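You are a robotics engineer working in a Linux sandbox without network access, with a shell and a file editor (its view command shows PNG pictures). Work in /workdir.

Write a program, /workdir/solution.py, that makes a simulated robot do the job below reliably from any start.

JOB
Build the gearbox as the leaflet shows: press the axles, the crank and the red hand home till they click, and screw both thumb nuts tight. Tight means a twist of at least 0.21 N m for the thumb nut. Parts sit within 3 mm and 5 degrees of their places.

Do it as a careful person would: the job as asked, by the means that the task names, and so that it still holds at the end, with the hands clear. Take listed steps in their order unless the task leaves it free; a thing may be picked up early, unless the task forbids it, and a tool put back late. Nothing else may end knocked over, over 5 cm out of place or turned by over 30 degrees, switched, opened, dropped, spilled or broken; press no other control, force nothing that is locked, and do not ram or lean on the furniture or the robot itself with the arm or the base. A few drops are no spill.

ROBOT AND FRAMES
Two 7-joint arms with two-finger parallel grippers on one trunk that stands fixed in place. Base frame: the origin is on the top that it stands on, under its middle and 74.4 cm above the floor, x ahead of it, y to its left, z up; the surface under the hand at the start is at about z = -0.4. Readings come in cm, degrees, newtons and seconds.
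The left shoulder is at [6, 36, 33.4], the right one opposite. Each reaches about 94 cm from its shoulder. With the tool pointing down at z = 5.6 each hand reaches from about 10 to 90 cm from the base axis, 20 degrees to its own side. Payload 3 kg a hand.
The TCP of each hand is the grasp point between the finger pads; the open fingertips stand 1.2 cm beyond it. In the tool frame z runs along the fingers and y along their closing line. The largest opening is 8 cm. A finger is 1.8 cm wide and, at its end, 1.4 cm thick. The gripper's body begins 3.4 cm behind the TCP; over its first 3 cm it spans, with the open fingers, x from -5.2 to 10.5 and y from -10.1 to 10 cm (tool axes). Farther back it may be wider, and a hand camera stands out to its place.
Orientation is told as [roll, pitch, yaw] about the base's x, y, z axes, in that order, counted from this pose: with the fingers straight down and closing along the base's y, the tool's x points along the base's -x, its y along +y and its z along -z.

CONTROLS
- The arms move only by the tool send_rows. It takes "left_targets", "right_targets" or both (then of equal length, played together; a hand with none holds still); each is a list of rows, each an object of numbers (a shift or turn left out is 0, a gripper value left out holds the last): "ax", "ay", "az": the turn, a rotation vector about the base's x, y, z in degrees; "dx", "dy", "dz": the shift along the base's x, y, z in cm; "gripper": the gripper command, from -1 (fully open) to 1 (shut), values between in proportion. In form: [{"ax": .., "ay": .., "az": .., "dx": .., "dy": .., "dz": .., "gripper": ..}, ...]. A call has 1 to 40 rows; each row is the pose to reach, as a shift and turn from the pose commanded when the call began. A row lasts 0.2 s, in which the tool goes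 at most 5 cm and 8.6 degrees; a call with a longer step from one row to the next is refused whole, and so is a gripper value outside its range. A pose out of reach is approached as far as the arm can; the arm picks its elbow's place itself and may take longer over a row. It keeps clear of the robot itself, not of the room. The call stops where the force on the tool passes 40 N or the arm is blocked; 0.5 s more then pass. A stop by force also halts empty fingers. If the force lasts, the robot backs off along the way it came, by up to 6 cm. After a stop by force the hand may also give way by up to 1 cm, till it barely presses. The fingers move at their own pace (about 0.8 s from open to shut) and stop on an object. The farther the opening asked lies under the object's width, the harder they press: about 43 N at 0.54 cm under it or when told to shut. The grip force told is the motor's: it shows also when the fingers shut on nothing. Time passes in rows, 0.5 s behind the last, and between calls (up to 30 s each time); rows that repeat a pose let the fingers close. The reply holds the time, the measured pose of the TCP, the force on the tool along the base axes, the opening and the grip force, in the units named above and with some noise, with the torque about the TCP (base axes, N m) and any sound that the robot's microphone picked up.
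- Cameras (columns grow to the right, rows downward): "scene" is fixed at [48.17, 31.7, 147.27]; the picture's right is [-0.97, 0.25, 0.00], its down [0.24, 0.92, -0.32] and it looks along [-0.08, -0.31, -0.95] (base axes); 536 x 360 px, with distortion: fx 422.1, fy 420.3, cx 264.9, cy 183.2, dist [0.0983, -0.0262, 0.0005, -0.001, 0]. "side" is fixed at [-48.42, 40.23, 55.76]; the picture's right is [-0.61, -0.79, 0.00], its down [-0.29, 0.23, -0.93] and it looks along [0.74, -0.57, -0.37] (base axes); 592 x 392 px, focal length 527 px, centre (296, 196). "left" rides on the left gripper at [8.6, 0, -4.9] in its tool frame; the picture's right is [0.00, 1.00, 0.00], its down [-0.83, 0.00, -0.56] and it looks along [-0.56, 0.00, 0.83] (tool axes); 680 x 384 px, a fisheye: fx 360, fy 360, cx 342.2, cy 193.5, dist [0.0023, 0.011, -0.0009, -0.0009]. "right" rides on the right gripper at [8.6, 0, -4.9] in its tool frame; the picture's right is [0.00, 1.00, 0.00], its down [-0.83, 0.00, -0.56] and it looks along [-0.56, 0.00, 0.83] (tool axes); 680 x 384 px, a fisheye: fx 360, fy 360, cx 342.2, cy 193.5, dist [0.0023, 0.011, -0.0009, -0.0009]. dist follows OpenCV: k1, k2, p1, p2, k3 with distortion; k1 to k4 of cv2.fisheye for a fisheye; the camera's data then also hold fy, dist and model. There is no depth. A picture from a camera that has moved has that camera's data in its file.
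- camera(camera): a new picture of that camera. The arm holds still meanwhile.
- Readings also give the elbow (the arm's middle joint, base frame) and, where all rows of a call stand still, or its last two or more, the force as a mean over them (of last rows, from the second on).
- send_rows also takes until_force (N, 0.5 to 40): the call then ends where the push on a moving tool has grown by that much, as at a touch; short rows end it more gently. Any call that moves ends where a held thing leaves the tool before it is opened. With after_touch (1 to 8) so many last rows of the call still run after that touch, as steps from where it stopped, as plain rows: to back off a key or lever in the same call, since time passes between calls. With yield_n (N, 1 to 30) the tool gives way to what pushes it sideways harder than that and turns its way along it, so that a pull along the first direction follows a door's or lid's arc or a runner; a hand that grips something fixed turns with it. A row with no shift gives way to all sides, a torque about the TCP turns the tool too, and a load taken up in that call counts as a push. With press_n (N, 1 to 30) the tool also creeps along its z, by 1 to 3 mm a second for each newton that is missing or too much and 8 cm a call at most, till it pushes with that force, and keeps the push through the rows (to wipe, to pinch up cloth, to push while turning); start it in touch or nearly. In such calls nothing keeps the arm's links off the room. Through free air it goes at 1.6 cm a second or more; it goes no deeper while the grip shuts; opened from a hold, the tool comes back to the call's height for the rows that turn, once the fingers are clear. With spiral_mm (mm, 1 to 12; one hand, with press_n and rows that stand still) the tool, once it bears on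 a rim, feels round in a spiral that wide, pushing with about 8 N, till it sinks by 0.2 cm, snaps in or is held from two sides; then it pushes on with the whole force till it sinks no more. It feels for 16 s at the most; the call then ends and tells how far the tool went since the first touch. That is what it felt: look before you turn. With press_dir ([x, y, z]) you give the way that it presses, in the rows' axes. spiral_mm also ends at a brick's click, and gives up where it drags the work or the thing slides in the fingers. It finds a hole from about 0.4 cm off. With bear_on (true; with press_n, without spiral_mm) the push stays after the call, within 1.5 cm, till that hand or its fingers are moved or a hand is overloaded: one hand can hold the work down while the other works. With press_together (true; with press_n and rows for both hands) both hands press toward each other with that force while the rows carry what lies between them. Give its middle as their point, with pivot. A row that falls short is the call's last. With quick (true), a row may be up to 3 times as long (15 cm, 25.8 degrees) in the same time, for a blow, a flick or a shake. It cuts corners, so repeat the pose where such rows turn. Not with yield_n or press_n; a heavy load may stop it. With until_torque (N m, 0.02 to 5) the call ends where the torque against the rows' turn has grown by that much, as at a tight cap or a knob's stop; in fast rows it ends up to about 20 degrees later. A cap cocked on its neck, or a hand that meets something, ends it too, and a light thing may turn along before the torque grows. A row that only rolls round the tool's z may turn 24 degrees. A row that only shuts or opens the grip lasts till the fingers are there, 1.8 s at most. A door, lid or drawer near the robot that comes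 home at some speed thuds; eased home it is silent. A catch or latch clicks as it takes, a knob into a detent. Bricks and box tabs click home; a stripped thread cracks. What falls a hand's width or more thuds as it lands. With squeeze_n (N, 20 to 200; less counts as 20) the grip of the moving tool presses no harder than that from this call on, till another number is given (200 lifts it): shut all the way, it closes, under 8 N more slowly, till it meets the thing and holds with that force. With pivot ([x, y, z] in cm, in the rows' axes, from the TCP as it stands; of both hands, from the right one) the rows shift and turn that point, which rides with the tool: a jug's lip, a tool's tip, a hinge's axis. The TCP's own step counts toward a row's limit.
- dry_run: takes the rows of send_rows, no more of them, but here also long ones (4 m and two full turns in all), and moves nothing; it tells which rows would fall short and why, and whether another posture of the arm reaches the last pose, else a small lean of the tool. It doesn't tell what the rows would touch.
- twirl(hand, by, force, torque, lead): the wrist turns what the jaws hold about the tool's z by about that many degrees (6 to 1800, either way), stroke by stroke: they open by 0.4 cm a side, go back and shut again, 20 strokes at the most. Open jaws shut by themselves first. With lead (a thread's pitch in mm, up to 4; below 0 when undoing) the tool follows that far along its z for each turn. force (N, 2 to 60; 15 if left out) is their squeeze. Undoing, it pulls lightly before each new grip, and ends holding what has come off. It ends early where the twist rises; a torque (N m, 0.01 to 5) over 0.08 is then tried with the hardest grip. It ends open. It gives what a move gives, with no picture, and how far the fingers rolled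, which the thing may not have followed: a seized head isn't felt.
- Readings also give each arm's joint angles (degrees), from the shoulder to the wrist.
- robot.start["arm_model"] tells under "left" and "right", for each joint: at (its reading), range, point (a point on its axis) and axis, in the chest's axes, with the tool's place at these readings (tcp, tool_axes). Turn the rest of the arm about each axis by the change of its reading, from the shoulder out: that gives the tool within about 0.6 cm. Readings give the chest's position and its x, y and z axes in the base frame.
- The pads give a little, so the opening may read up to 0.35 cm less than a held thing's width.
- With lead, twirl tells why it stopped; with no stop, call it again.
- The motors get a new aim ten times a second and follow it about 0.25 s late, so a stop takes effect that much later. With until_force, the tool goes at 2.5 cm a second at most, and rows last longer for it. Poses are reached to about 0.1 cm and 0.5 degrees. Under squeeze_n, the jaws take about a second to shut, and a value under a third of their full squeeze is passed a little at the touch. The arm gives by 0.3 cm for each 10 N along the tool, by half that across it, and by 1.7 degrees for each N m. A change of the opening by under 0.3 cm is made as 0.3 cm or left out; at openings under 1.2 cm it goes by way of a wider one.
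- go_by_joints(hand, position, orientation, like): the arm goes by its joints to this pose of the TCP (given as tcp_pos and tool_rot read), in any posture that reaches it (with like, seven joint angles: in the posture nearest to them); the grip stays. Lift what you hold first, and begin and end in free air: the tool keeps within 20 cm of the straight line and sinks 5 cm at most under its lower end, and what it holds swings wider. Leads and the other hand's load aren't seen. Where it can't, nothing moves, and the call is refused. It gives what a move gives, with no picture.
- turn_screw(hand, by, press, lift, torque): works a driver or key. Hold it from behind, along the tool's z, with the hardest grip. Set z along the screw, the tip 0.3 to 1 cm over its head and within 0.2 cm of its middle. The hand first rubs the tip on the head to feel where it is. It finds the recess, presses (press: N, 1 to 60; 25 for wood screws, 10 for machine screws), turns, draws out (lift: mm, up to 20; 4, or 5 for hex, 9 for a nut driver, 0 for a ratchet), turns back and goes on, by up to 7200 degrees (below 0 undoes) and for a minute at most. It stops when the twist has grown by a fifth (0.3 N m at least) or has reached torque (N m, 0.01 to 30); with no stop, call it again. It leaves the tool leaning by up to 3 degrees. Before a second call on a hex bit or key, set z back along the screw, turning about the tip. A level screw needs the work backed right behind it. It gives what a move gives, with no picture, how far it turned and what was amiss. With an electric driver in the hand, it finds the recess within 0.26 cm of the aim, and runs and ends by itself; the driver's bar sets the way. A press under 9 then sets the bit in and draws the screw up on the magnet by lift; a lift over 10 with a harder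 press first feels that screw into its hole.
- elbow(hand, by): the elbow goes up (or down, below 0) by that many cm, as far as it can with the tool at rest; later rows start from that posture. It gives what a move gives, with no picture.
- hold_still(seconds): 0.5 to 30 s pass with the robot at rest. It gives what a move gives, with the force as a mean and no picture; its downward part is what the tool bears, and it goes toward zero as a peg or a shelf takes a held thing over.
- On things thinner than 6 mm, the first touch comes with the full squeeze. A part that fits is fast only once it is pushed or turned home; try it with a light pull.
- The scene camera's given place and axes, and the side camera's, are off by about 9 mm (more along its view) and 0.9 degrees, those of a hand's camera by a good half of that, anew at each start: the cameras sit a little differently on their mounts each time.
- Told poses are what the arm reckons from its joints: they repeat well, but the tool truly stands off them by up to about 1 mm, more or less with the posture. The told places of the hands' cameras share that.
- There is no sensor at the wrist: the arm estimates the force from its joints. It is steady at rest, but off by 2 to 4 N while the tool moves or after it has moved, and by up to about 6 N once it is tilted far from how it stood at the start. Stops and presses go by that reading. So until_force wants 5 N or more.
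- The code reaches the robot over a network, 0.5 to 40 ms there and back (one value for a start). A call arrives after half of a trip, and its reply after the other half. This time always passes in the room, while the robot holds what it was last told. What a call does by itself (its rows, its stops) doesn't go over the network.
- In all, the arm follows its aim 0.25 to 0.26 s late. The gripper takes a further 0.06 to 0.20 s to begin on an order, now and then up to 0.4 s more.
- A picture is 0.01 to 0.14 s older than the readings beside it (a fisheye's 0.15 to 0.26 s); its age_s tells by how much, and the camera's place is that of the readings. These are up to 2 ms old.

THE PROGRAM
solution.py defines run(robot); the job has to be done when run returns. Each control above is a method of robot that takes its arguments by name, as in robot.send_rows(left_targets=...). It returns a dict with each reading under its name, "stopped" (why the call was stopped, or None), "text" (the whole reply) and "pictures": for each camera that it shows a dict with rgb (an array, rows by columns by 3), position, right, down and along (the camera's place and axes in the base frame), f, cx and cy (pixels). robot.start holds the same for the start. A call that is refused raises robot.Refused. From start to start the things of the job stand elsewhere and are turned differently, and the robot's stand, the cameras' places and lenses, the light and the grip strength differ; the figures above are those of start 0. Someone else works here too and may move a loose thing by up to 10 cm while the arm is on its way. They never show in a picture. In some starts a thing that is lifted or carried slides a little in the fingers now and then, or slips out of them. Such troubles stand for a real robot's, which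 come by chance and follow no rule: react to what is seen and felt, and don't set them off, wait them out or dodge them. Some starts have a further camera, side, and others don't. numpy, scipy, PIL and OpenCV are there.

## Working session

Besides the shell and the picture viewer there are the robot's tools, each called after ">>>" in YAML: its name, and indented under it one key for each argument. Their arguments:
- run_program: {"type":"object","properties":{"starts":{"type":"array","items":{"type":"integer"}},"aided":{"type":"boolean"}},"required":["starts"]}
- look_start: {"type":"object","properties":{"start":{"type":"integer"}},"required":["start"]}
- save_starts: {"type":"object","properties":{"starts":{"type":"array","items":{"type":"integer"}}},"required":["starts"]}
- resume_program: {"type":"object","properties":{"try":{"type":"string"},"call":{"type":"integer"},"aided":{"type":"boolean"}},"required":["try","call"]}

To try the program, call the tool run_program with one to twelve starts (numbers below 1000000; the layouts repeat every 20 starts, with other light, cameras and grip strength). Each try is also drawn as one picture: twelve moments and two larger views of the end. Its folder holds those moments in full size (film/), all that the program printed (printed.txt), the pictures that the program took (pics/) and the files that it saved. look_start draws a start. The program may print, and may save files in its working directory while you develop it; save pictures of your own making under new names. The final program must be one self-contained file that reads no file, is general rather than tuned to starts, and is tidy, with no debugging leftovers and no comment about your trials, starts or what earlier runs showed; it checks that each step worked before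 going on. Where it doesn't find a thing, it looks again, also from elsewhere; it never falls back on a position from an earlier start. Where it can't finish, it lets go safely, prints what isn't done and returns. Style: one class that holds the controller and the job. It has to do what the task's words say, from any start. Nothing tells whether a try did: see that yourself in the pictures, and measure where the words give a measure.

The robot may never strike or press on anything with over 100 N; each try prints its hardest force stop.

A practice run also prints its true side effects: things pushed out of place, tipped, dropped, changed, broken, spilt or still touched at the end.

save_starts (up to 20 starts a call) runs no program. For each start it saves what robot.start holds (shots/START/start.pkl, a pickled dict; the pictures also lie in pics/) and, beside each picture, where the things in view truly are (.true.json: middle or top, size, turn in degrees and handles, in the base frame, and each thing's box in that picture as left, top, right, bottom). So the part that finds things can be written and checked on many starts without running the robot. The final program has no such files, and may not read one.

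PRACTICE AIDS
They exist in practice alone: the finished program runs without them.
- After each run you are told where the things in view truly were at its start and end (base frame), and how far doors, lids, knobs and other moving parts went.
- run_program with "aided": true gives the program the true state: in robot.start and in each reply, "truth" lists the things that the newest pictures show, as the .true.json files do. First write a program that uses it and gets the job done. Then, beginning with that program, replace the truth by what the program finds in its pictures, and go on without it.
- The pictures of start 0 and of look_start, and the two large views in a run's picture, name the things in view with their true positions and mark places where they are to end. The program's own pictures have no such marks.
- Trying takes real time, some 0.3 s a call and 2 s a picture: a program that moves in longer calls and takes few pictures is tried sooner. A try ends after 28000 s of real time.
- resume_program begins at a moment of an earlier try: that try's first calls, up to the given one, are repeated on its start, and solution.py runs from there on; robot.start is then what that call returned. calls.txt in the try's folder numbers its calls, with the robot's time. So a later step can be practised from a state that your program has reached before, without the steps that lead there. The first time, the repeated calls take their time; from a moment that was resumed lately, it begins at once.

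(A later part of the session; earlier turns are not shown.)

```bash
cd /workdir && cat src/20_see.py src/22_fit.py src/24_find.py
```

```text
    # ================================================================== pictures
    def view(self, hand, picture, tool, opening):
        """A picture with its camera's told pose, and its colours measured against the table's wood."""
        rgb = picture["rgb"].astype(np.float32)
        logs = np.log(cv2.GaussianBlur(rgb, (0, 0), 0.8) + 4)
        tint = np.dstack([logs[..., :2] - logs[..., 1:], logs.mean(2)])
        samples, wood = tint[::4, ::4].reshape(-1, 3), np.array([0.21, 0.39, 0])
        for radius in (0.2, 0.14, 0.1, 0.06):
            near = np.linalg.norm(samples[:, :2] - wood[:2], axis=1) < radius
            if near.any():
                wood = np.median(samples[near], 0)
        told = np.eye(4)
        told[:3] = np.transpose([picture[key] for key in ("right", "down", "along", "position")])
        lens = np.array([[picture["f"], 0, picture["cx"]], [0, picture["fy"], picture["cy"]], [0, 0, 1]])
        view = SimpleNamespace(hand=hand, tool=tool, told=told, lens=lens, dist=np.array(picture["dist"], float),
                               rgb=picture["rgb"], tint=(tint - wood).astype(np.float32), masks={},
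                               border=np.pad(np.zeros(np.subtract(rgb.shape[:2], 8), np.uint8), 4, constant_values=1))
        view.hidden = view.border.copy()
        for side in (1, -1):
            finger = self.apply(tool, (self.FINGER + (0, opening / 2, 0)) * (1, side, 1))
            cv2.fillConvexPoly(view.hidden, cv2.convexHull(self.project(view, finger).astype(np.int32)), 1)
        return view

    def mask(self, view, colour):
        if colour not in view.masks:
            rows = np.array(self.COLOURS[colour], np.float32)
            view.masks[colour] = (rows[:, :3] @ view.tint.reshape(-1, 3).T + rows[:, 3:] > 0).all(0).reshape(
                view.tint.shape[:2]).astype(np.uint8)
        return view.masks[colour]

    def camera(self, view):
        """Where the camera truly was: its told pose, corrected by how it sits on its mount."""
        return view.told @ self.seating[view.hand]

    def project(self, view, points, camera=None):
        camera = self.camera(view) if camera is None else camera
        local = (np.reshape(points, (-1, 3)) - camera[:3, 3]) @ camera[:3, :3]
        off_axis = np.hypot(local[:, 0], local[:, 1]) + 1e-9
        angle = np.minimum(np.arctan2(off_axis, local[:, 2]), 1.6)
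        bent = angle * np.polyval(np.r_[view.dist[::-1], 1], angle ** 2)
        return local[:, :2] * (bent / off_axis)[:, None] * view.lens.diagonal()[:2] + view.lens[:2, 2]

    def rays(self, view, pixels):
        flat = cv2.fisheye.undistortPoints(np.reshape(pixels, (-1, 1, 2)).astype(float), view.lens, view.dist)
        rays = np.c_[flat[:, 0], np.ones(len(flat))] @ self.camera(view)[:3, :3].T
        return rays / np.linalg.norm(rays, axis=1)[:, None]

    def cast(self, view, pixels, height):
        """Where the pixels' rays meet a level plane."""
        eye, rays = self.camera(view)[:3, 3], self.rays(view, pixels)
        return eye + rays * (height - eye[2]) / np.minimum(rays[:, 2:], -1e-3)

    @staticmethod
    def sample(image, pixels):
        """Values of an image at a grid of pixels."""
        return cv2.remap(image, pixels.astype(np.float32), None, cv2.INTER_LINEAR, borderMode=cv2.BORDER_REPLICATE)

    # ================================================================== outlines
    @staticmethod
    def cylinder(radius, low, high, x=0.0, corners=32):
        turn = np.linspace(0, 2 * np.pi, corners, endpoint=False)
        return np.array([(x + radius * np.cos(a), radius * np.sin(a), z) for z in {low, high} for a in turn])

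    @staticmethod
    def box(xs, ys, zs):
        return np.array(list(product(xs, ys, zs)), float)

    def outline(self, view, solids, camera):
        """Points on the outline of convex solids as the camera sees them, their pixels and outward normals."""
        eye = camera[:3, 3]
        sights = [(solid - eye) / np.linalg.norm(solid - eye, axis=1)[:, None] for solid in solids]
        axis = np.vstack(sights).mean(0)
        across = np.linalg.svd(axis[None])[2][1]
        plane = np.array([across, np.cross(axis, across)]) * view.lens[0, 0]
        rings = []
        for solid, sight in zip(solids, sights):
            flat = sight @ plane.T / np.maximum(sight @ axis, 0.02)[:, None]
            order = cv2.convexHull(flat.astype(np.float32), returnPoints=False)[:, 0]
            order = np.r_[order, order[0]]
            rings.append((solid[order], sight[order]))
        points, ahead = [], []
        for corners, sight in rings:
            run = np.r_[0, np.linalg.norm(np.diff(sight, axis=0), axis=1).cumsum()] * view.lens[0, 0]
            stops = np.arange(0.5, run[-1] - 0.2, max(1.5, run[-1] / 240))
            here, onward = (np.transpose([np.interp(at, run, column) for column in corners.T])
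                            for at in (stops, stops + 0.2))
            free = np.ones(len(here), bool)
            for _, other in rings:
                if other is not sight:
                    free &= ((here - eye) @ np.cross(other[:-1], other[1:]).T).min(1) < 1e-9
            points.append(here[free])
            ahead.append(onward[free])
        points = np.vstack(points)
        pixels = self.project(view, points, camera)
        along = self.project(view, np.vstack(ahead), camera) - pixels
        return points, pixels, along[:, ::-1] * (1, -1) / (np.linalg.norm(along, axis=1)[:, None] + 1e-12)

    def in_sight(self, view, pixels):
        height, width = view.hidden.shape
        column, row = np.clip(pixels, 0, (width - 1, height - 1)).astype(int).T
        return view.hidden[row, column] == 0

    def edges(self, view, shape, camera, reach):
        """Looks across a shape's outline, so many pixels each way, for the edge of its colour.

        Returns rows of point (3), normal (2), pixel of the edge (2), its offset and its strength.
        """
        found = [np.zeros((0, 9))]
        steps = np.arange(-reach - 3, reach + 3.1, 0.5)
        for colour, solids in shape.items():
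            points, pixels, normals = self.outline(view, solids, camera)
            seen = self.in_sight(view, pixels)
            if not seen.any():
                continue
            points, pixels, normals = points[seen], pixels[seen], normals[seen]
            lines = pixels[:, None] + steps[:, None] * normals[:, None]
            member = self.sample(self.mask(view, colour), lines).cumsum(1, dtype=float) / 6
            inner, outer = member[:, 6:-6] - member[:, :-12], member[:, 12:] - member[:, 6:-6]
            profile = self.sample(view.rgb, lines).astype(float)
            slope = np.linalg.norm(profile[:, 4:] - profile[:, :-4], axis=2)[:, 4:-4]
            contrast = slope / (np.linalg.norm(profile, axis=2).mean(1, keepdims=True) + 30)
            strength = inner - outer + inner * np.minimum(contrast / 0.2, 1)
            middle = steps[6:-6]
            best = (strength - 0.4 * np.abs(middle) / reach).argmax(1)
            weight = (slope ** 2 + 1) * np.maximum(1 - ((middle - middle[best, None]) / 2.5) ** 2, 0)
            offset = weight @ middle / weight.sum(1)
            found.append(np.c_[points, normals, pixels + offset[:, None] * normals, offset,
                               strength[np.arange(len(best)), best]])
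        return np.vstack(found)

    def adjust(self, views, shapes, cameras, spread, reaches):
        """Finds the values for which cameras(values), each in its shape's frame, see the outlines in place."""
        spread = np.array(spread, float)
        values, nudges = np.zeros(len(spread)), np.diag(spread)[spread > 0]
        for reach in reaches:
            matches = [self.edges(*each, reach) for each in zip(views, shapes, cameras(values))]
            matches = [rows[rows[:, 8] > 0.5] for rows in matches]

            def misses(trial):
                return np.concatenate([((self.project(view, rows[:, :3], camera) - rows[:, 5:7]) * rows[:, 3:5]).sum(1)
                                       for view, camera, rows in zip(views, cameras(trial), matches)])

            miss = misses(values)
            slopes = np.array([(misses(values + nudge / 1000) - miss) * 1000 for nudge in nudges])
            step, so_far = np.zeros(len(nudges)), values[spread > 0] / spread[spread > 0]
            for scale in np.array([1, 0.5, 0.25, 0.25]) * reach:
                weighted = slopes * 0.1 / (1 + ((miss + step @ slopes) / scale) ** 2)
                step = -np.linalg.solve(weighted @ slopes.T + np.eye(len(step)), weighted @ miss + so_far)
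            values = values + step @ nudges
        return values

    @staticmethod
    def nudged(pose, by):
        """A pose shifted by the first three values and turned about its own origin by the last three."""
        moved = pose.copy()
        moved[:3, :3] = cv2.Rodrigues(np.radians(by[3:6]))[0] @ pose[:3, :3]
        moved[:3, 3] += by[:3]
        return moved

    def fit(self, views, shape, pose, spread, reaches=(9, 5, 3)):
        """Moves a shape, by about the given spreads (three shifts, three turns), onto its outline in the views."""
        cameras = np.array([self.camera(view) for view in views])
        return self.nudged(pose, self.adjust(
            views, [shape] * len(views), lambda by: np.linalg.inv(self.nudged(pose, by)) @ cameras, spread, reaches))

    # ================================================================== finding things
    def agreement(self, view, kind, pose):
        """The share of a thing's visible outline that the picture bears out, or None if little of it is in sight."""
        if self.in_sight(view, self.project(view, self.apply(pose, kind.corners))).mean() < 0.5:
            return None
        camera = np.linalg.inv(pose) @ self.camera(view)
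        slack = 1.0 + (0.04 + kind.rough) * view.lens[0, 0] / np.linalg.norm(camera[:3, 3] - kind.middle)
        rows = self.edges(view, kind.shape, camera, int(2 * slack) + 1)
        return float(np.sum(np.clip(rows[:, 8], 0, 1) * np.exp(-(rows[:, 7] / slack) ** 2)) / max(len(rows), 1))

    def belief(self, views, kind, pose):
        """How well the better views agree with a thing in a pose."""
        shares = sorted(share for share in (self.agreement(view, kind, pose) for view in views) if share is not None)
        best = shares[len(shares) // 3:]
        return sum(best) / (len(best) + 0.15)

    def blobs(self, view, kind):
        """Place and long direction of each patch that has a kind's colour and about its size."""
        count, labels, stats, centres = cv2.connectedComponentsWithStats(self.mask(view, kind.colour) & ~view.hidden)
        height = self.table + self.apply(kind.rests[0], kind.middle)[2]
        places = self.cast(view, np.nan_to_num(centres), height)
        distance = np.linalg.norm(places - self.camera(view)[:3, 3], axis=1)
        size = stats[:, 4] * (distance / view.lens[0, 0]) ** 2 / kind.area
        likely = (stats[:, 4] > 20) & (size > 0.3) & (size < 3.5) & (distance < 70) & self.on_table(places)
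        for index in np.flatnonzero(likely[1:]) + 1:
            spots = self.cast(view, cv2.findNonZero((labels == index).astype(np.uint8)), height)
            long_way = np.linalg.svd(spots - spots.mean(0), full_matrices=False)[2][0]
            run = (spots - places[index]) @ long_way
            yield distance[index], view, places[index] + long_way * (run.min() + run.max()) / 2, self.heading(long_way)

    def nearest_views(self, views, place, count):
        seeing = [view for view in views if self.in_sight(view, self.project(view, place))[0]]
        return sorted(seeing, key=lambda view: np.linalg.norm(view.told[:3, 3] - place))[:count]

    def candidates(self, views, name):
        """Every place where the pictures may show a thing of one kind, with its best pose there."""
        kind, found, tried = self.kinds[name], [], []
        for _, view, place, long_way in sorted((blob for view in views for blob in self.blobs(view, kind)),
                                               key=lambda blob: blob[0]):
            if (sum(self.apart(place, other) < 1.5 for other in tried) > 1
                    or any(part.belief > 0.7 and self.apart(place, self.middle(part)) < 2 for part in found)):
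                continue
            tried.append(place)
            trials = []
            for rest in kind.rests:
                turns = kind.turns if abs(rest[2, 2]) > 0.99 else 8
                spread = (1.5, 1.5, 0, 0, 0, 20 * (turns > 1))
                for turn in range(turns):
                    pose = self.pose((0, 0, self.table), long_way + turn * 360 / turns) @ rest
                    pose[:2, 3] += (place - self.apply(pose, kind.middle))[:2]
                    pose = self.fit([view], kind.shape, pose, spread, (14, 7, 4) if kind.area > 5 else (6, 3))
                    trials.append((self.agreement(view, kind, pose) or 0, pose, spread))
            share, pose, spread = max(trials, key=lambda trial: trial[0])
            if share > 0.3:
                near = self.nearest_views(views, place, 4)
                pose = self.fit(near, kind.shape, pose, np.add(spread, (0, 0, 0.05, 0, 0, 0)), (6, 4))
                found.append(SimpleNamespace(name=name, kind=kind, pose=pose, seat=None, belief=self.belief(near, kind, pose)))
        return found

    def middle(self, part):
        return self.apply(part.pose, part.kind.middle)

    # ================================================================== the table
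    def chart(self, view):
        """Enters the bare wood that a picture shows into the map of the table."""
        bare = cv2.erode(self.mask(view, "wood"), np.ones((5, 5)))
        pixels = np.argwhere(bare[::3, ::3])[:, ::-1] * 3
        if len(pixels):
            pixels = pixels[self.rays(view, pixels)[:, 2] < -0.45]
        if len(pixels):
            places = self.cast(view, pixels, self.table)
            self.wood[self.cells(places)] = 1
            self.widen_room(places[:, :2])

    def cells(self, places):
        index = np.clip(np.rint(places[..., :2]).astype(int) + self.MAP, 0, 2 * self.MAP - 1)
        return index[..., 0], index[..., 1]

    def outline_unknown(self):
        """Maps the distance from the wide stretches where no wood was seen; the leaflet stands in one of them."""
        grid = np.dstack(np.mgrid[-self.MAP:self.MAP, -self.MAP:self.MAP])
        covered = (grid @ self.walls[:, :2].T + self.walls[:, 2]).max(-1) < -2
        covered &= cv2.morphologyEx(self.wood, cv2.MORPH_CLOSE, np.ones((3, 3))) == 0
        covered &= (grid[..., 0] > 22) | (np.abs(grid[..., 1]) > 56)
        wide = cv2.distanceTransform(covered.astype(np.uint8), cv2.DIST_L2, 5) > 8
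        covered &= cv2.distanceTransform((~wide).astype(np.uint8), cv2.DIST_L2, 5) < 12
        self.margin = (cv2.distanceTransform((~covered).astype(np.uint8), cv2.DIST_L2, 5).clip(0, 99)
                       - cv2.distanceTransform(covered.astype(np.uint8), cv2.DIST_L2, 5))

    def on_table(self, places):
        inside = (places[:, :2] @ self.walls[:, :2].T + self.walls[:, 2]).max(1) < -2
        return inside & (self.margin[self.cells(places)] > 0)
```

```bash
cd /workdir && cat src/30_kin.py src/40_survey.py
```

```text
    # ================================================================== geometry
    @staticmethod
    def pose(at=(0, 0, 0), yaw=0.0, pitch=0.0, roll=0.0):
        matrix = np.eye(4)
        matrix[:3, :3] = Rotation.from_euler("xyz", (roll, pitch, yaw), degrees=True).as_matrix()
        matrix[:3, 3] = at
        return matrix

    @staticmethod
    def shifted(pose, by):
        moved = pose.copy()
        moved[:3, 3] += by
        return moved

    @classmethod
    def raised(cls, pose, by):
        return cls.shifted(pose, (0, 0, by))

    @staticmethod
    def apply(pose, points):
        return np.asarray(points, float) @ pose[:3, :3].T + pose[:3, 3]

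    @staticmethod
    def heading(vector):
        return float(np.degrees(np.arctan2(vector[1], vector[0])))

    @staticmethod
    def toward(angle):
        return np.array([np.cos(np.radians(angle)), np.sin(np.radians(angle)), 0.0])

    @staticmethod
    def wrap(angle, period=360.0):
        return (angle + period / 2) % period - period / 2

    @staticmethod
    def apart(first, second):
        """Distance of two places as seen from above."""
        return float(np.hypot(first[0] - second[0], first[1] - second[1]))

    # ================================================================== kinematics
    def frames(self, hand, joints):
        """Frames of the shoulder, the seven links and the tool, for each row of joint readings."""
        angles = np.radians(np.atleast_2d(joints) * self.JOINT_SIGN[hand] + self.JOINT_ZERO)
        chain = [np.tile(self.shifted(np.eye(4), self.shoulder[hand]), (len(angles), 1, 1))]
        for angle, (length, twist, offset) in zip(angles.T, self.LINKS):
            flat = 1 - abs(twist)
            turn = np.tile(np.eye(4), (len(angles), 1, 1))
            turn[:, 0, 0] = turn[:, 1, 1] = np.cos(angle)
            turn[:, 1, 0], turn[:, 0, 1], turn[:, 2, 3] = np.sin(angle), -np.sin(angle), offset
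            link = np.array([[1, 0, 0, length], [0, flat, -twist, 0], [0, twist, flat, 0], [0, 0, 0, 1]])
            chain.append(chain[-1] @ link @ turn)
        chain.append(chain[-1] @ self.raised(np.diag([-1.0, -1, 1, 1]), self.TOOL_LENGTH))
        return np.stack(chain, 1)

    def postures(self, hand, tool):
        """All postures for a tool pose, by branch and by the swing of the wrist about the tool's axis.

        Returns their joint readings (NaN where there is none) and their swings; 0 is the plain posture.
        """
        upper, bend, fore, crook = self.LINKS[2][2], self.LINKS[3][0], self.LINKS[4][2], self.LINKS[6][0]
        axis = tool[:3, 2]
        line = tool[:3, 3] - self.TOOL_LENGTH * axis - self.shoulder[hand]
        plain = np.cross(axis, (-line[1], line[0], 0))
        plain /= np.linalg.norm(plain)
        swing = np.radians(np.arange(-180, 180, 5))[:, None]
        x6 = np.cos(swing) * plain + np.sin(swing) * np.cross(axis, plain)
        wrist = line - crook * x6
        first, second = np.hypot(upper, bend), np.hypot(fore, bend)

        def dot(a, b):
            return (a * b).sum(-1, keepdims=True)

        found = []
        with np.errstate(invalid="ignore"):
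            q4 = (np.arccos((first ** 2 + second ** 2 - dot(wrist, wrist)) / (2 * first * second))
                  - np.pi - np.arctan2(bend, upper) - np.arctan2(bend, fore))
            across = upper * np.sin(q4) + bend * np.cos(q4) - bend
            along = upper * np.cos(q4) - bend * np.sin(q4) + fore
            out, up = dot(wrist, x6), -dot(wrist, axis)
            q7 = np.arctan2(dot(x6, tool[:3, 1]), -dot(x6, tool[:3, 0]))
            for flip, mirror in product((1, -1), repeat=2):
                q6 = (np.arctan2(out, up) + flip * np.arccos(along / np.hypot(out, up))) % (2 * np.pi)
                y4, x5 = np.sin(q6) * x6 - np.cos(q6) * axis, np.cos(q6) * x6 + np.sin(q6) * axis
                x4 = (wrist - along * y4) / across
                q5 = np.arctan2(-dot(x5, np.cross(x4, y4)), dot(x5, x4))
                x3, z3 = np.cos(q4) * x4 - np.sin(q4) * y4, np.sin(q4) * x4 + np.cos(q4) * y4
                q1, q2 = np.arctan2(mirror * z3[:, 1:2], mirror * z3[:, :1]), mirror * np.arccos(z3[:, 2:])
                y2 = np.hstack([-np.sin(q1), np.cos(q1), 0 * q1])
                q3 = np.arctan2(dot(x3, y2), dot(x3, np.cross(y2, z3)))
                found.append(np.hstack([q1, q2, q3, q4, q5, q6, q7]))
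        joints = (np.degrees(np.vstack(found)) - self.JOINT_ZERO) * self.JOINT_SIGN[hand]
        middle = self.limits[hand][6].mean()
        joints[:, 6] = middle + self.wrap(joints[:, 6] - middle)
        return joints, np.tile(np.degrees(swing[:, 0]), 4)

    def slack(self, hand, joints):
        """How far each joint is from its nearer end."""
        return np.minimum(joints - self.limits[hand][:, 0], self.limits[hand][:, 1] - joints)

    def joints(self, hand):
        return np.array(self.state[f"{hand}_joint angles"], float)

    def tool(self, hand):
        return self.pose(self.state[f"{hand}_tcp_pos"], *self.state[f"{hand}_tool_rot"][::-1]) @ self.DOWN

    def opening(self, hand):
        return float(self.state[f"{hand}_opening"])

    def force(self, hand):
        return np.array(self.state[f"{hand}_ft_force"], float)

    def other(self, hand):
        return self.HANDS[hand == self.HANDS[0]]

    # ================================================================== collision checks
    def tool_balls(self, tools, opening, load=()):
        """Balls over the gripper, its fingers and its load, for each tool pose."""
        finger = np.array([(-0.3, 0.7, 0.45, 0.75), (0.3, 0.7, 0.45, 0.75), (0, 1.0, -0.7, 1.0), (0, 1.7, -2.4, 1.2)])
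        finger[:, 1] += opening / 2
        local = np.vstack([self.PALM, finger, finger * (1, -1, 1, 1), np.reshape(load, (-1, 4))])
        centres = np.einsum("nij,bj->nbi", tools[:, :3, :3], local[:, :3]) + tools[:, None, :3, 3]
        return centres, local[:, 3]

    def arm_balls(self, frames):
        links = frames[:, self.ARM[:, 0].astype(int)]
        return np.einsum("nbij,bj->nbi", links[..., :3, :3], self.ARM[:, 1:4]) + links[..., :3, 3], self.ARM[:, 4]

    def robot_balls(self, hand, joints):
        """Rows of centre and radius that cover an arm and its gripper in one posture."""
        frames = self.frames(hand, joints)
        return np.vstack([np.c_[centres[0], radii]
                          for centres, radii in (self.arm_balls(frames), self.tool_balls(frames[:, -1], 8.0))])

    @staticmethod
    def ball_gap(centres, radii, others, other_radii):
        offsets = centres[:, :, None] - others[..., None, :, :]
        return (np.sqrt(np.einsum("...i,...i", offsets, offsets)) - radii[:, None] - other_radii).min((1, 2))

    @staticmethod
    def block_gaps(points, blocks):
        x, y, yaw, half_length, half_width, rounding, top = blocks.T
        dx, dy = points[:, :1] - x, points[:, 1:2] - y
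        cos, sin = np.cos(np.radians(yaw)), np.sin(np.radians(yaw))
        beside = np.hypot(np.maximum(np.abs(dx * cos + dy * sin) - half_length, 0),
                          np.maximum(np.abs(dy * cos - dx * sin) - half_width, 0)) - rounding
        return np.hypot(np.maximum(beside, 0), np.maximum(points[:, 2:] - top, 0)).min(1)

    def room_gap(self, centres, radii, blocks):
        """Least distance of each set of balls from the table, the walls, the leaflet and the things."""
        height = centres[..., 2] - self.table
        leaflet = np.maximum(0.9 * (self.margin[self.cells(centres)] - 1.5 + self.LEAN * height),
                             height - self.LEAFLET_TOP)
        gaps = np.min([height + 0.3, leaflet, -(centres[..., :2] @ self.walls[:, :2].T + self.walls[:, 2]).max(-1)], 0)
        if len(blocks):
            low = centres[..., 2] - radii < blocks[:, -1].max() + 4
            gaps[low] = np.minimum(gaps[low], self.block_gaps(centres[low], blocks))
        return (gaps - radii).min(1)

    def clearance(self, hand, joints, scene, opening, load=()):
        """Room to spare in each posture: below zero something would be touched."""
        frames = self.frames(hand, joints)
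        arm, arm_radii = self.arm_balls(frames)
        tool, tool_radii = self.tool_balls(frames[:, -1], opening, load)
        link = self.ARM[:, 0]
        trunk, outer, wrist = link <= 2, link >= 3, link >= 5
        fixed = scene.balls[:, :3], scene.balls[:, 3]
        return np.min([
            self.room_gap(tool, tool_radii, scene.blocks) - 0.2,
            self.room_gap(arm[:, outer], arm_radii[outer], scene.blocks) - 1.5,
            self.ball_gap(tool, tool_radii, arm[:, trunk], arm_radii[trunk]) - 1.6,
            self.ball_gap(arm[:, wrist], arm_radii[wrist], arm[:, trunk], arm_radii[trunk]) - 2.0,
            self.ball_gap(tool, tool_radii, *fixed) - 1.2,
            self.ball_gap(arm[:, outer], arm_radii[outer], *fixed) - 2.5], 0)

    def scene(self, hand, parked=False, without=()):
        """What one arm has to keep clear of, with the other arm where it is or as if it were parked."""
        other = self.other(hand)
        posture = self.rest_posture(other) if parked else self.joints(other)
        return SimpleNamespace(balls=np.vstack([self.MAST, self.robot_balls(other, posture)]),
                               blocks=self.blocks(without))

    def widen_room(self, places):
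        """The room is convex, so everything between places known to be free is free too."""
        points = np.vstack([self.free, places])
        hull = ConvexHull(points)
        self.free = points[hull.vertices]
        self.walls = hull.equations - (0, 0, 2.0)

    # ================================================================== planning
    def rest_posture(self, hand):
        """The arm drawn in and up, facing ahead or, where a wall is near, more toward the middle."""
        postures = np.array([(inward, -28, 0, 105, 0, 90, 0) for inward in range(0, 41, 10)], float)
        room = self.room_gap(*self.tool_balls(self.frames(hand, postures)[:, -1], 8.0), ())
        return postures[np.minimum(room, 3).argmax()]

    def stations(self, hand, ways, scene, opening):
        """Rates short tool paths (lists of poses); returns the feasible ones, each with its best posture."""
        rated = []
        for way in ways:
            if self.room_gap(*self.tool_balls(np.array(way), opening), scene.blocks).min() < 0.2:
                continue
            solved = [self.postures(hand, pose) for pose in way]
            joints, swing = np.array([each for each, _ in solved]), solved[0][1]
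            slack = np.nan_to_num(self.slack(hand, joints), nan=-1).min(0)
            usable = np.flatnonzero((slack.min(1) > 1.5) & (np.nan_to_num(joints[..., 3]).min(0) > 38))
            if not len(usable):
                continue
            joints, swing, slack = joints[:, usable], np.abs(swing[usable]), slack[usable]
            strain = (np.minimum(swing / 20, 2.5) + np.abs(joints[0, :, 2]) / 120
                      + np.maximum(1 - slack / (12, 12, 12, 5, 12, 8, 25), 0).sum(1)
                      + np.maximum(65 - joints[..., 3].min(0), 0) / 20)
            for batch in np.split(np.argsort(strain), [1]):
                if not len(batch):
                    break
                room = self.clearance(hand, joints[:, batch].reshape(-1, 7), scene, opening)
                room = room.reshape(len(way), -1).min(0)
                cost = np.where(room > 0, strain[batch] + 1.5 * np.maximum(1 - room, 0), np.inf)
                if np.isfinite(cost.min()):
                    best = joints[0, batch[cost.argmin()]]
                    detour = np.abs(best - self.joints(hand)).max() / 600
                    rated.append(SimpleNamespace(hand=hand, way=way, joints=best, cost=cost.min() + detour))
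                    break
        return sorted(rated, key=lambda station: station.cost)

    def route(self, hand, goal, load):
        """Postures that lead to the goal by straight joint moves without touching anything, or None."""
        start, scene, opening = self.joints(hand), self.scene(hand), self.opening(hand)
        nodes = [start, goal]
        for end in (start, goal):
            tool = self.frames(hand, end)[0, -1]
            facing = self.heading(tool[:3, 3] - self.shoulder[hand])
            for (lean, fold), spin in product(((-8, 140), (-5, 115), (-30, 140), (20, 105)), (start[6], goal[6])):
                nodes.append([-self.SIDE[hand] * facing, lean, 0, fold, 0, 180 - lean - fold, spin])
            for out, up in product((-10, 0, 6, 12), (0, 7, 14)):
                near = self.postures(hand, self.shifted(tool, self.toward(facing) * out + (0, 0, up)))[0]
                near = near[np.nan_to_num(self.slack(hand, near)).min(1) > 2]
                if len(near) and (out or up):
                    nodes.append(near[np.abs(near - end).sum(1).argmin()])
        mix = self.random.random((120, 1))
        nodes = np.vstack([nodes, start + mix * (goal - start) + self.random.normal(0, 22, (120, 7))])
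        room = self.clearance(hand, nodes, scene, opening, load)
        keep = (room > 1.0) & (self.slack(hand, nodes).min(1) > 2) & (nodes[:, 3] > 35)
        keep[:2] = True
        nodes, room = nodes[keep], room[keep]
        length = np.linalg.norm((nodes[:, None] - nodes) * (1, 1, 0.7, 0.8, 0.4, 0.4, 0.2), axis=2) + 15
        length[:, 2:] += 10 * np.maximum(3 - room[2:], 0)
        cleared = set()
        for _ in range(400):
            before = dijkstra(length, indices=0, return_predecessors=True)[1]
            if before[1] < 0:
                break
            path = [1]
            while path[0]:
                path.insert(0, before[path[0]])
            for a, b in zip(path, path[1:]):
                if (a, b) not in cleared:
                    share = np.linspace(0, 1, int(length[a, b] / 2))
                    wanted = np.minimum(np.minimum(room[a] + 2 * share, room[b] + 2 * (1 - share)) - 0.4, 1.5)
                    between = nodes[a] + share[:, None] * (nodes[b] - nodes[a])
                    if (self.clearance(hand, between, scene, opening, load) < wanted).any():
                        length[a, b] = 0
                        break
                    cleared.add((a, b))
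            else:
                return nodes[path[1:]]
        return None

    # ================================================================== moves
    def call(self, control, **arguments):
        """Runs one of the robot's controls and keeps its readings."""
        self.state = getattr(self.robot, control)(**arguments)
        return self.state

    def travel(self, hand, goal, load=()):
        """Takes an arm to a posture through free air; tells whether it got there."""
        if np.abs(goal - self.joints(hand)).max() < 0.3:
            return True
        route = self.route(hand, goal, load)
        if route is None:
            return False
        for posture in route:
            tool = self.frames(hand, posture)[0, -1]
            turn = Rotation.from_matrix((tool @ self.DOWN)[:3, :3]).as_euler("xyz", degrees=True)
            try:
                self.call("go_by_joints", hand=hand, position=tool[:3, 3].tolist(), orientation=turn.tolist(),
                          like=posture.tolist())
            except self.robot.Refused:
                return False
            if self.state["stopped"] or np.linalg.norm(self.tool(hand)[:3, 3] - tool[:3, 3]) > 1:
                return False
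        return True

    def park(self, hand):
        posture = self.rest_posture(hand)
        return np.abs(self.joints(hand) - posture).max() < 5 or self.travel(hand, posture)

    def rows(self, hand, goal, step, turn_step=8.0, rest=0):
        """Rows that lead the tool in a straight line from where it is to a pose."""
        now = self.tool(hand)
        shift = goal[:3, 3] - now[:3, 3]
        turn = Rotation.from_matrix(goal[:3, :3] @ now[:3, :3].T).as_rotvec(degrees=True)
        count = int(np.clip(np.ceil(max(np.linalg.norm(shift) / step, np.linalg.norm(turn) / turn_step)), 1, 40 - rest))
        shares = np.r_[np.arange(1, count + 1) / count, np.ones(rest)]
        return [dict(zip(("dx", "dy", "dz", "ax", "ay", "az"), (share * np.r_[shift, turn]).tolist()))
                for share in shares]

    def move(self, hand, goal, step=2.5, turn_step=8.0, rest=0, **options):
        """Moves the tool straight to a pose; tells whether it got there."""
        self.call("send_rows", **{f"{hand}_targets": self.rows(hand, goal, step, turn_step, rest)}, **options)
        return not self.state["stopped"] and np.linalg.norm(self.tool(hand)[:3, 3] - goal[:3, 3]) < 0.35

    def grip(self, hand, opening, **options):
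        command = float(np.clip(1 - opening / 4, -1, 1))
        self.call("send_rows", **{f"{hand}_targets": [{"gripper": command}]}, **options)
        return self.opening(hand)

    # ================================================================== looking round
    def look(self, hand):
        """A picture from a hand, taken once the arm has come to rest."""
        self.call("hold_still", seconds=0.7)
        return self.view(hand, self.robot.camera(camera=hand)["pictures"][hand], self.tool(hand), self.opening(hand))

    def look_from(self, hand, poses):
        """A picture from the handiest of some poses, or None if the arm gets to none of them."""
        stations = self.stations(hand, [[pose] for pose in poses], self.scene(hand), self.opening(hand))
        return self.look(hand) if stations and self.travel(hand, stations[0].joints) else None

    def sweep(self, shift=0.0):
        """Pictures of the table all round both arms, from above everything that stands on it."""
        views = []
        for hand in self.HANDS:
            self.park(self.other(hand))
            for bearing, reach, pitch in ((-72, 36, 36), (-40, 34, 40), (-40, 44, 5), (-3, 44, 5), (-3, 34, 40),
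                                          (35, 34, 40), (35, 44, 5), (70, 34, 36)):
                bearing = bearing * self.SIDE[hand] + shift
                place = self.shoulder[hand] * (1, 1, 0) + self.toward(bearing) * reach + (0, 0, 33)
                view = self.look_from(hand, [self.pose(place, bearing, pitch) @ self.DOWN])
                if view:
                    self.chart(view)
                    views.append(view)
        self.outline_unknown()
        return views

    def calibrate(self, hand, views, over_base):
        """Works out how a camera sits on its mount from the fingers in some views and the base in others."""
        fingers = [SimpleNamespace(**{**vars(view), "hidden": view.border}) for view in views]
        mounts = np.array([np.linalg.inv(view.tool) @ view.told for view in views])

        def cameras(values):
            around = [np.linalg.inv(self.nudged(self.base.pose, values[6:])) @ view.told for view in over_base]
            return np.array([*mounts, *around]) @ self.nudged(np.eye(4), values)

        values = self.adjust(fingers + over_base, [self.TIPS] * len(views) + [self.kinds["base"].shape] * len(over_base),
                             cameras, (0.5, 0.5, 0.8, 0.5, 0.5, 0.5, 1, 1, 0.7, 0.1, 0.1, 2), (40, 25, 14, 8, 4, 3, 2))
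        self.seating[hand] = self.nudged(np.eye(4), values)
        if over_base:
            self.base.pose = self.nudged(self.base.pose, values[6:] * (1, 1, 1, 0, 0, 1))
            self.table = self.base.pose[2, 3]

    def circle_base(self, hand):
        """Pictures of the base from one spot above it, with the wrist turned between them."""
        self.park(self.other(hand))
        line = (self.base.pose[:3, 3] - self.shoulder[hand]) * (1, 1, 0)
        place = self.shoulder[hand] * (1, 1, 0) + self.toward(self.heading(line)) * np.clip(np.hypot(*line[:2]), 36, 68)
        views = [self.look_from(hand, [self.pose(place + (0, 0, 16), self.heading(line) + turn * self.SIDE[hand])
                                       @ self.DOWN]) for turn in (90, 0, -90, -180)]
        return [view for view in views if view]

    def identify(self, views, names):
        """Adds the best-attested things of some kinds to the parts; returns the kinds that are still short."""
        found = sorted((part for name in names for part in self.candidates(views, name)), key=lambda part: -part.belief)
        for part in found:
            taken = any(self.apart(self.middle(part), self.middle(other)) < 1.5
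                        for other in self.parts if "holder" not in (part.name, other.name))
            if part.belief > 0.4 and not taken and self.lacking(part.name):
                self.parts.append(part)
        return [name for name in names if self.lacking(name)]

    def lacking(self, name):
        return self.kinds[name].count - sum(part.name == name for part in self.parts)

    def survey(self):
        """Maps the table, calibrates both cameras on the base and finds every part."""
        for hand in self.HANDS:
            self.chart(self.look(hand))
        for hand in self.HANDS:
            self.park(hand)
            self.chart(self.look(hand))
        views = self.sweep()
        for hand in self.HANDS:
            self.calibrate(hand, [view for view in views if view.hand == hand], [])
        if self.identify(views, ["base"]):
            raise self.Setback("the base was not found")
        self.base = self.parts[0]
        for hand in self.HANDS[::-1]:
            self.calibrate(hand, [view for view in views if view.hand == hand][:4], self.circle_base(hand))
        missing = self.identify(views, list(self.kinds)[1:])
        if missing:
            raise self.Setback(f"not found: {missing}")

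    def blocks(self, without=()):
        """The things on the table as rounded blocks: x, y, yaw, half length, half width, rounding, top."""
        rows = []
        for part in self.parts:
            if any(part is other for other in without):
                continue
            pose = self.place_of(part)
            solids = [solid for solids in part.kind.shape.values() for solid in solids]
            if part is self.base:
                solids = part.kind.shape["grey"] + [self.cylinder(0.4, 0, self.STUD_TOP, x) for x in self.STUDS]
            for solid in solids:
                corners = self.apply(pose, solid)
                centre, size, yaw = cv2.minAreaRect(corners[:, :2].astype(np.float32))
                rounding = min(size) / 2 * (len(solid) > 8 and abs(pose[2, 2]) > 0.9)
                rows.append((*centre, yaw, size[0] / 2 - rounding, size[1] / 2 - rounding, rounding, corners[:, 2].max()))
        return np.array(rows)

    def place_of(self, part):
        return part.pose if part.seat is None else self.base.pose @ part.seat
```

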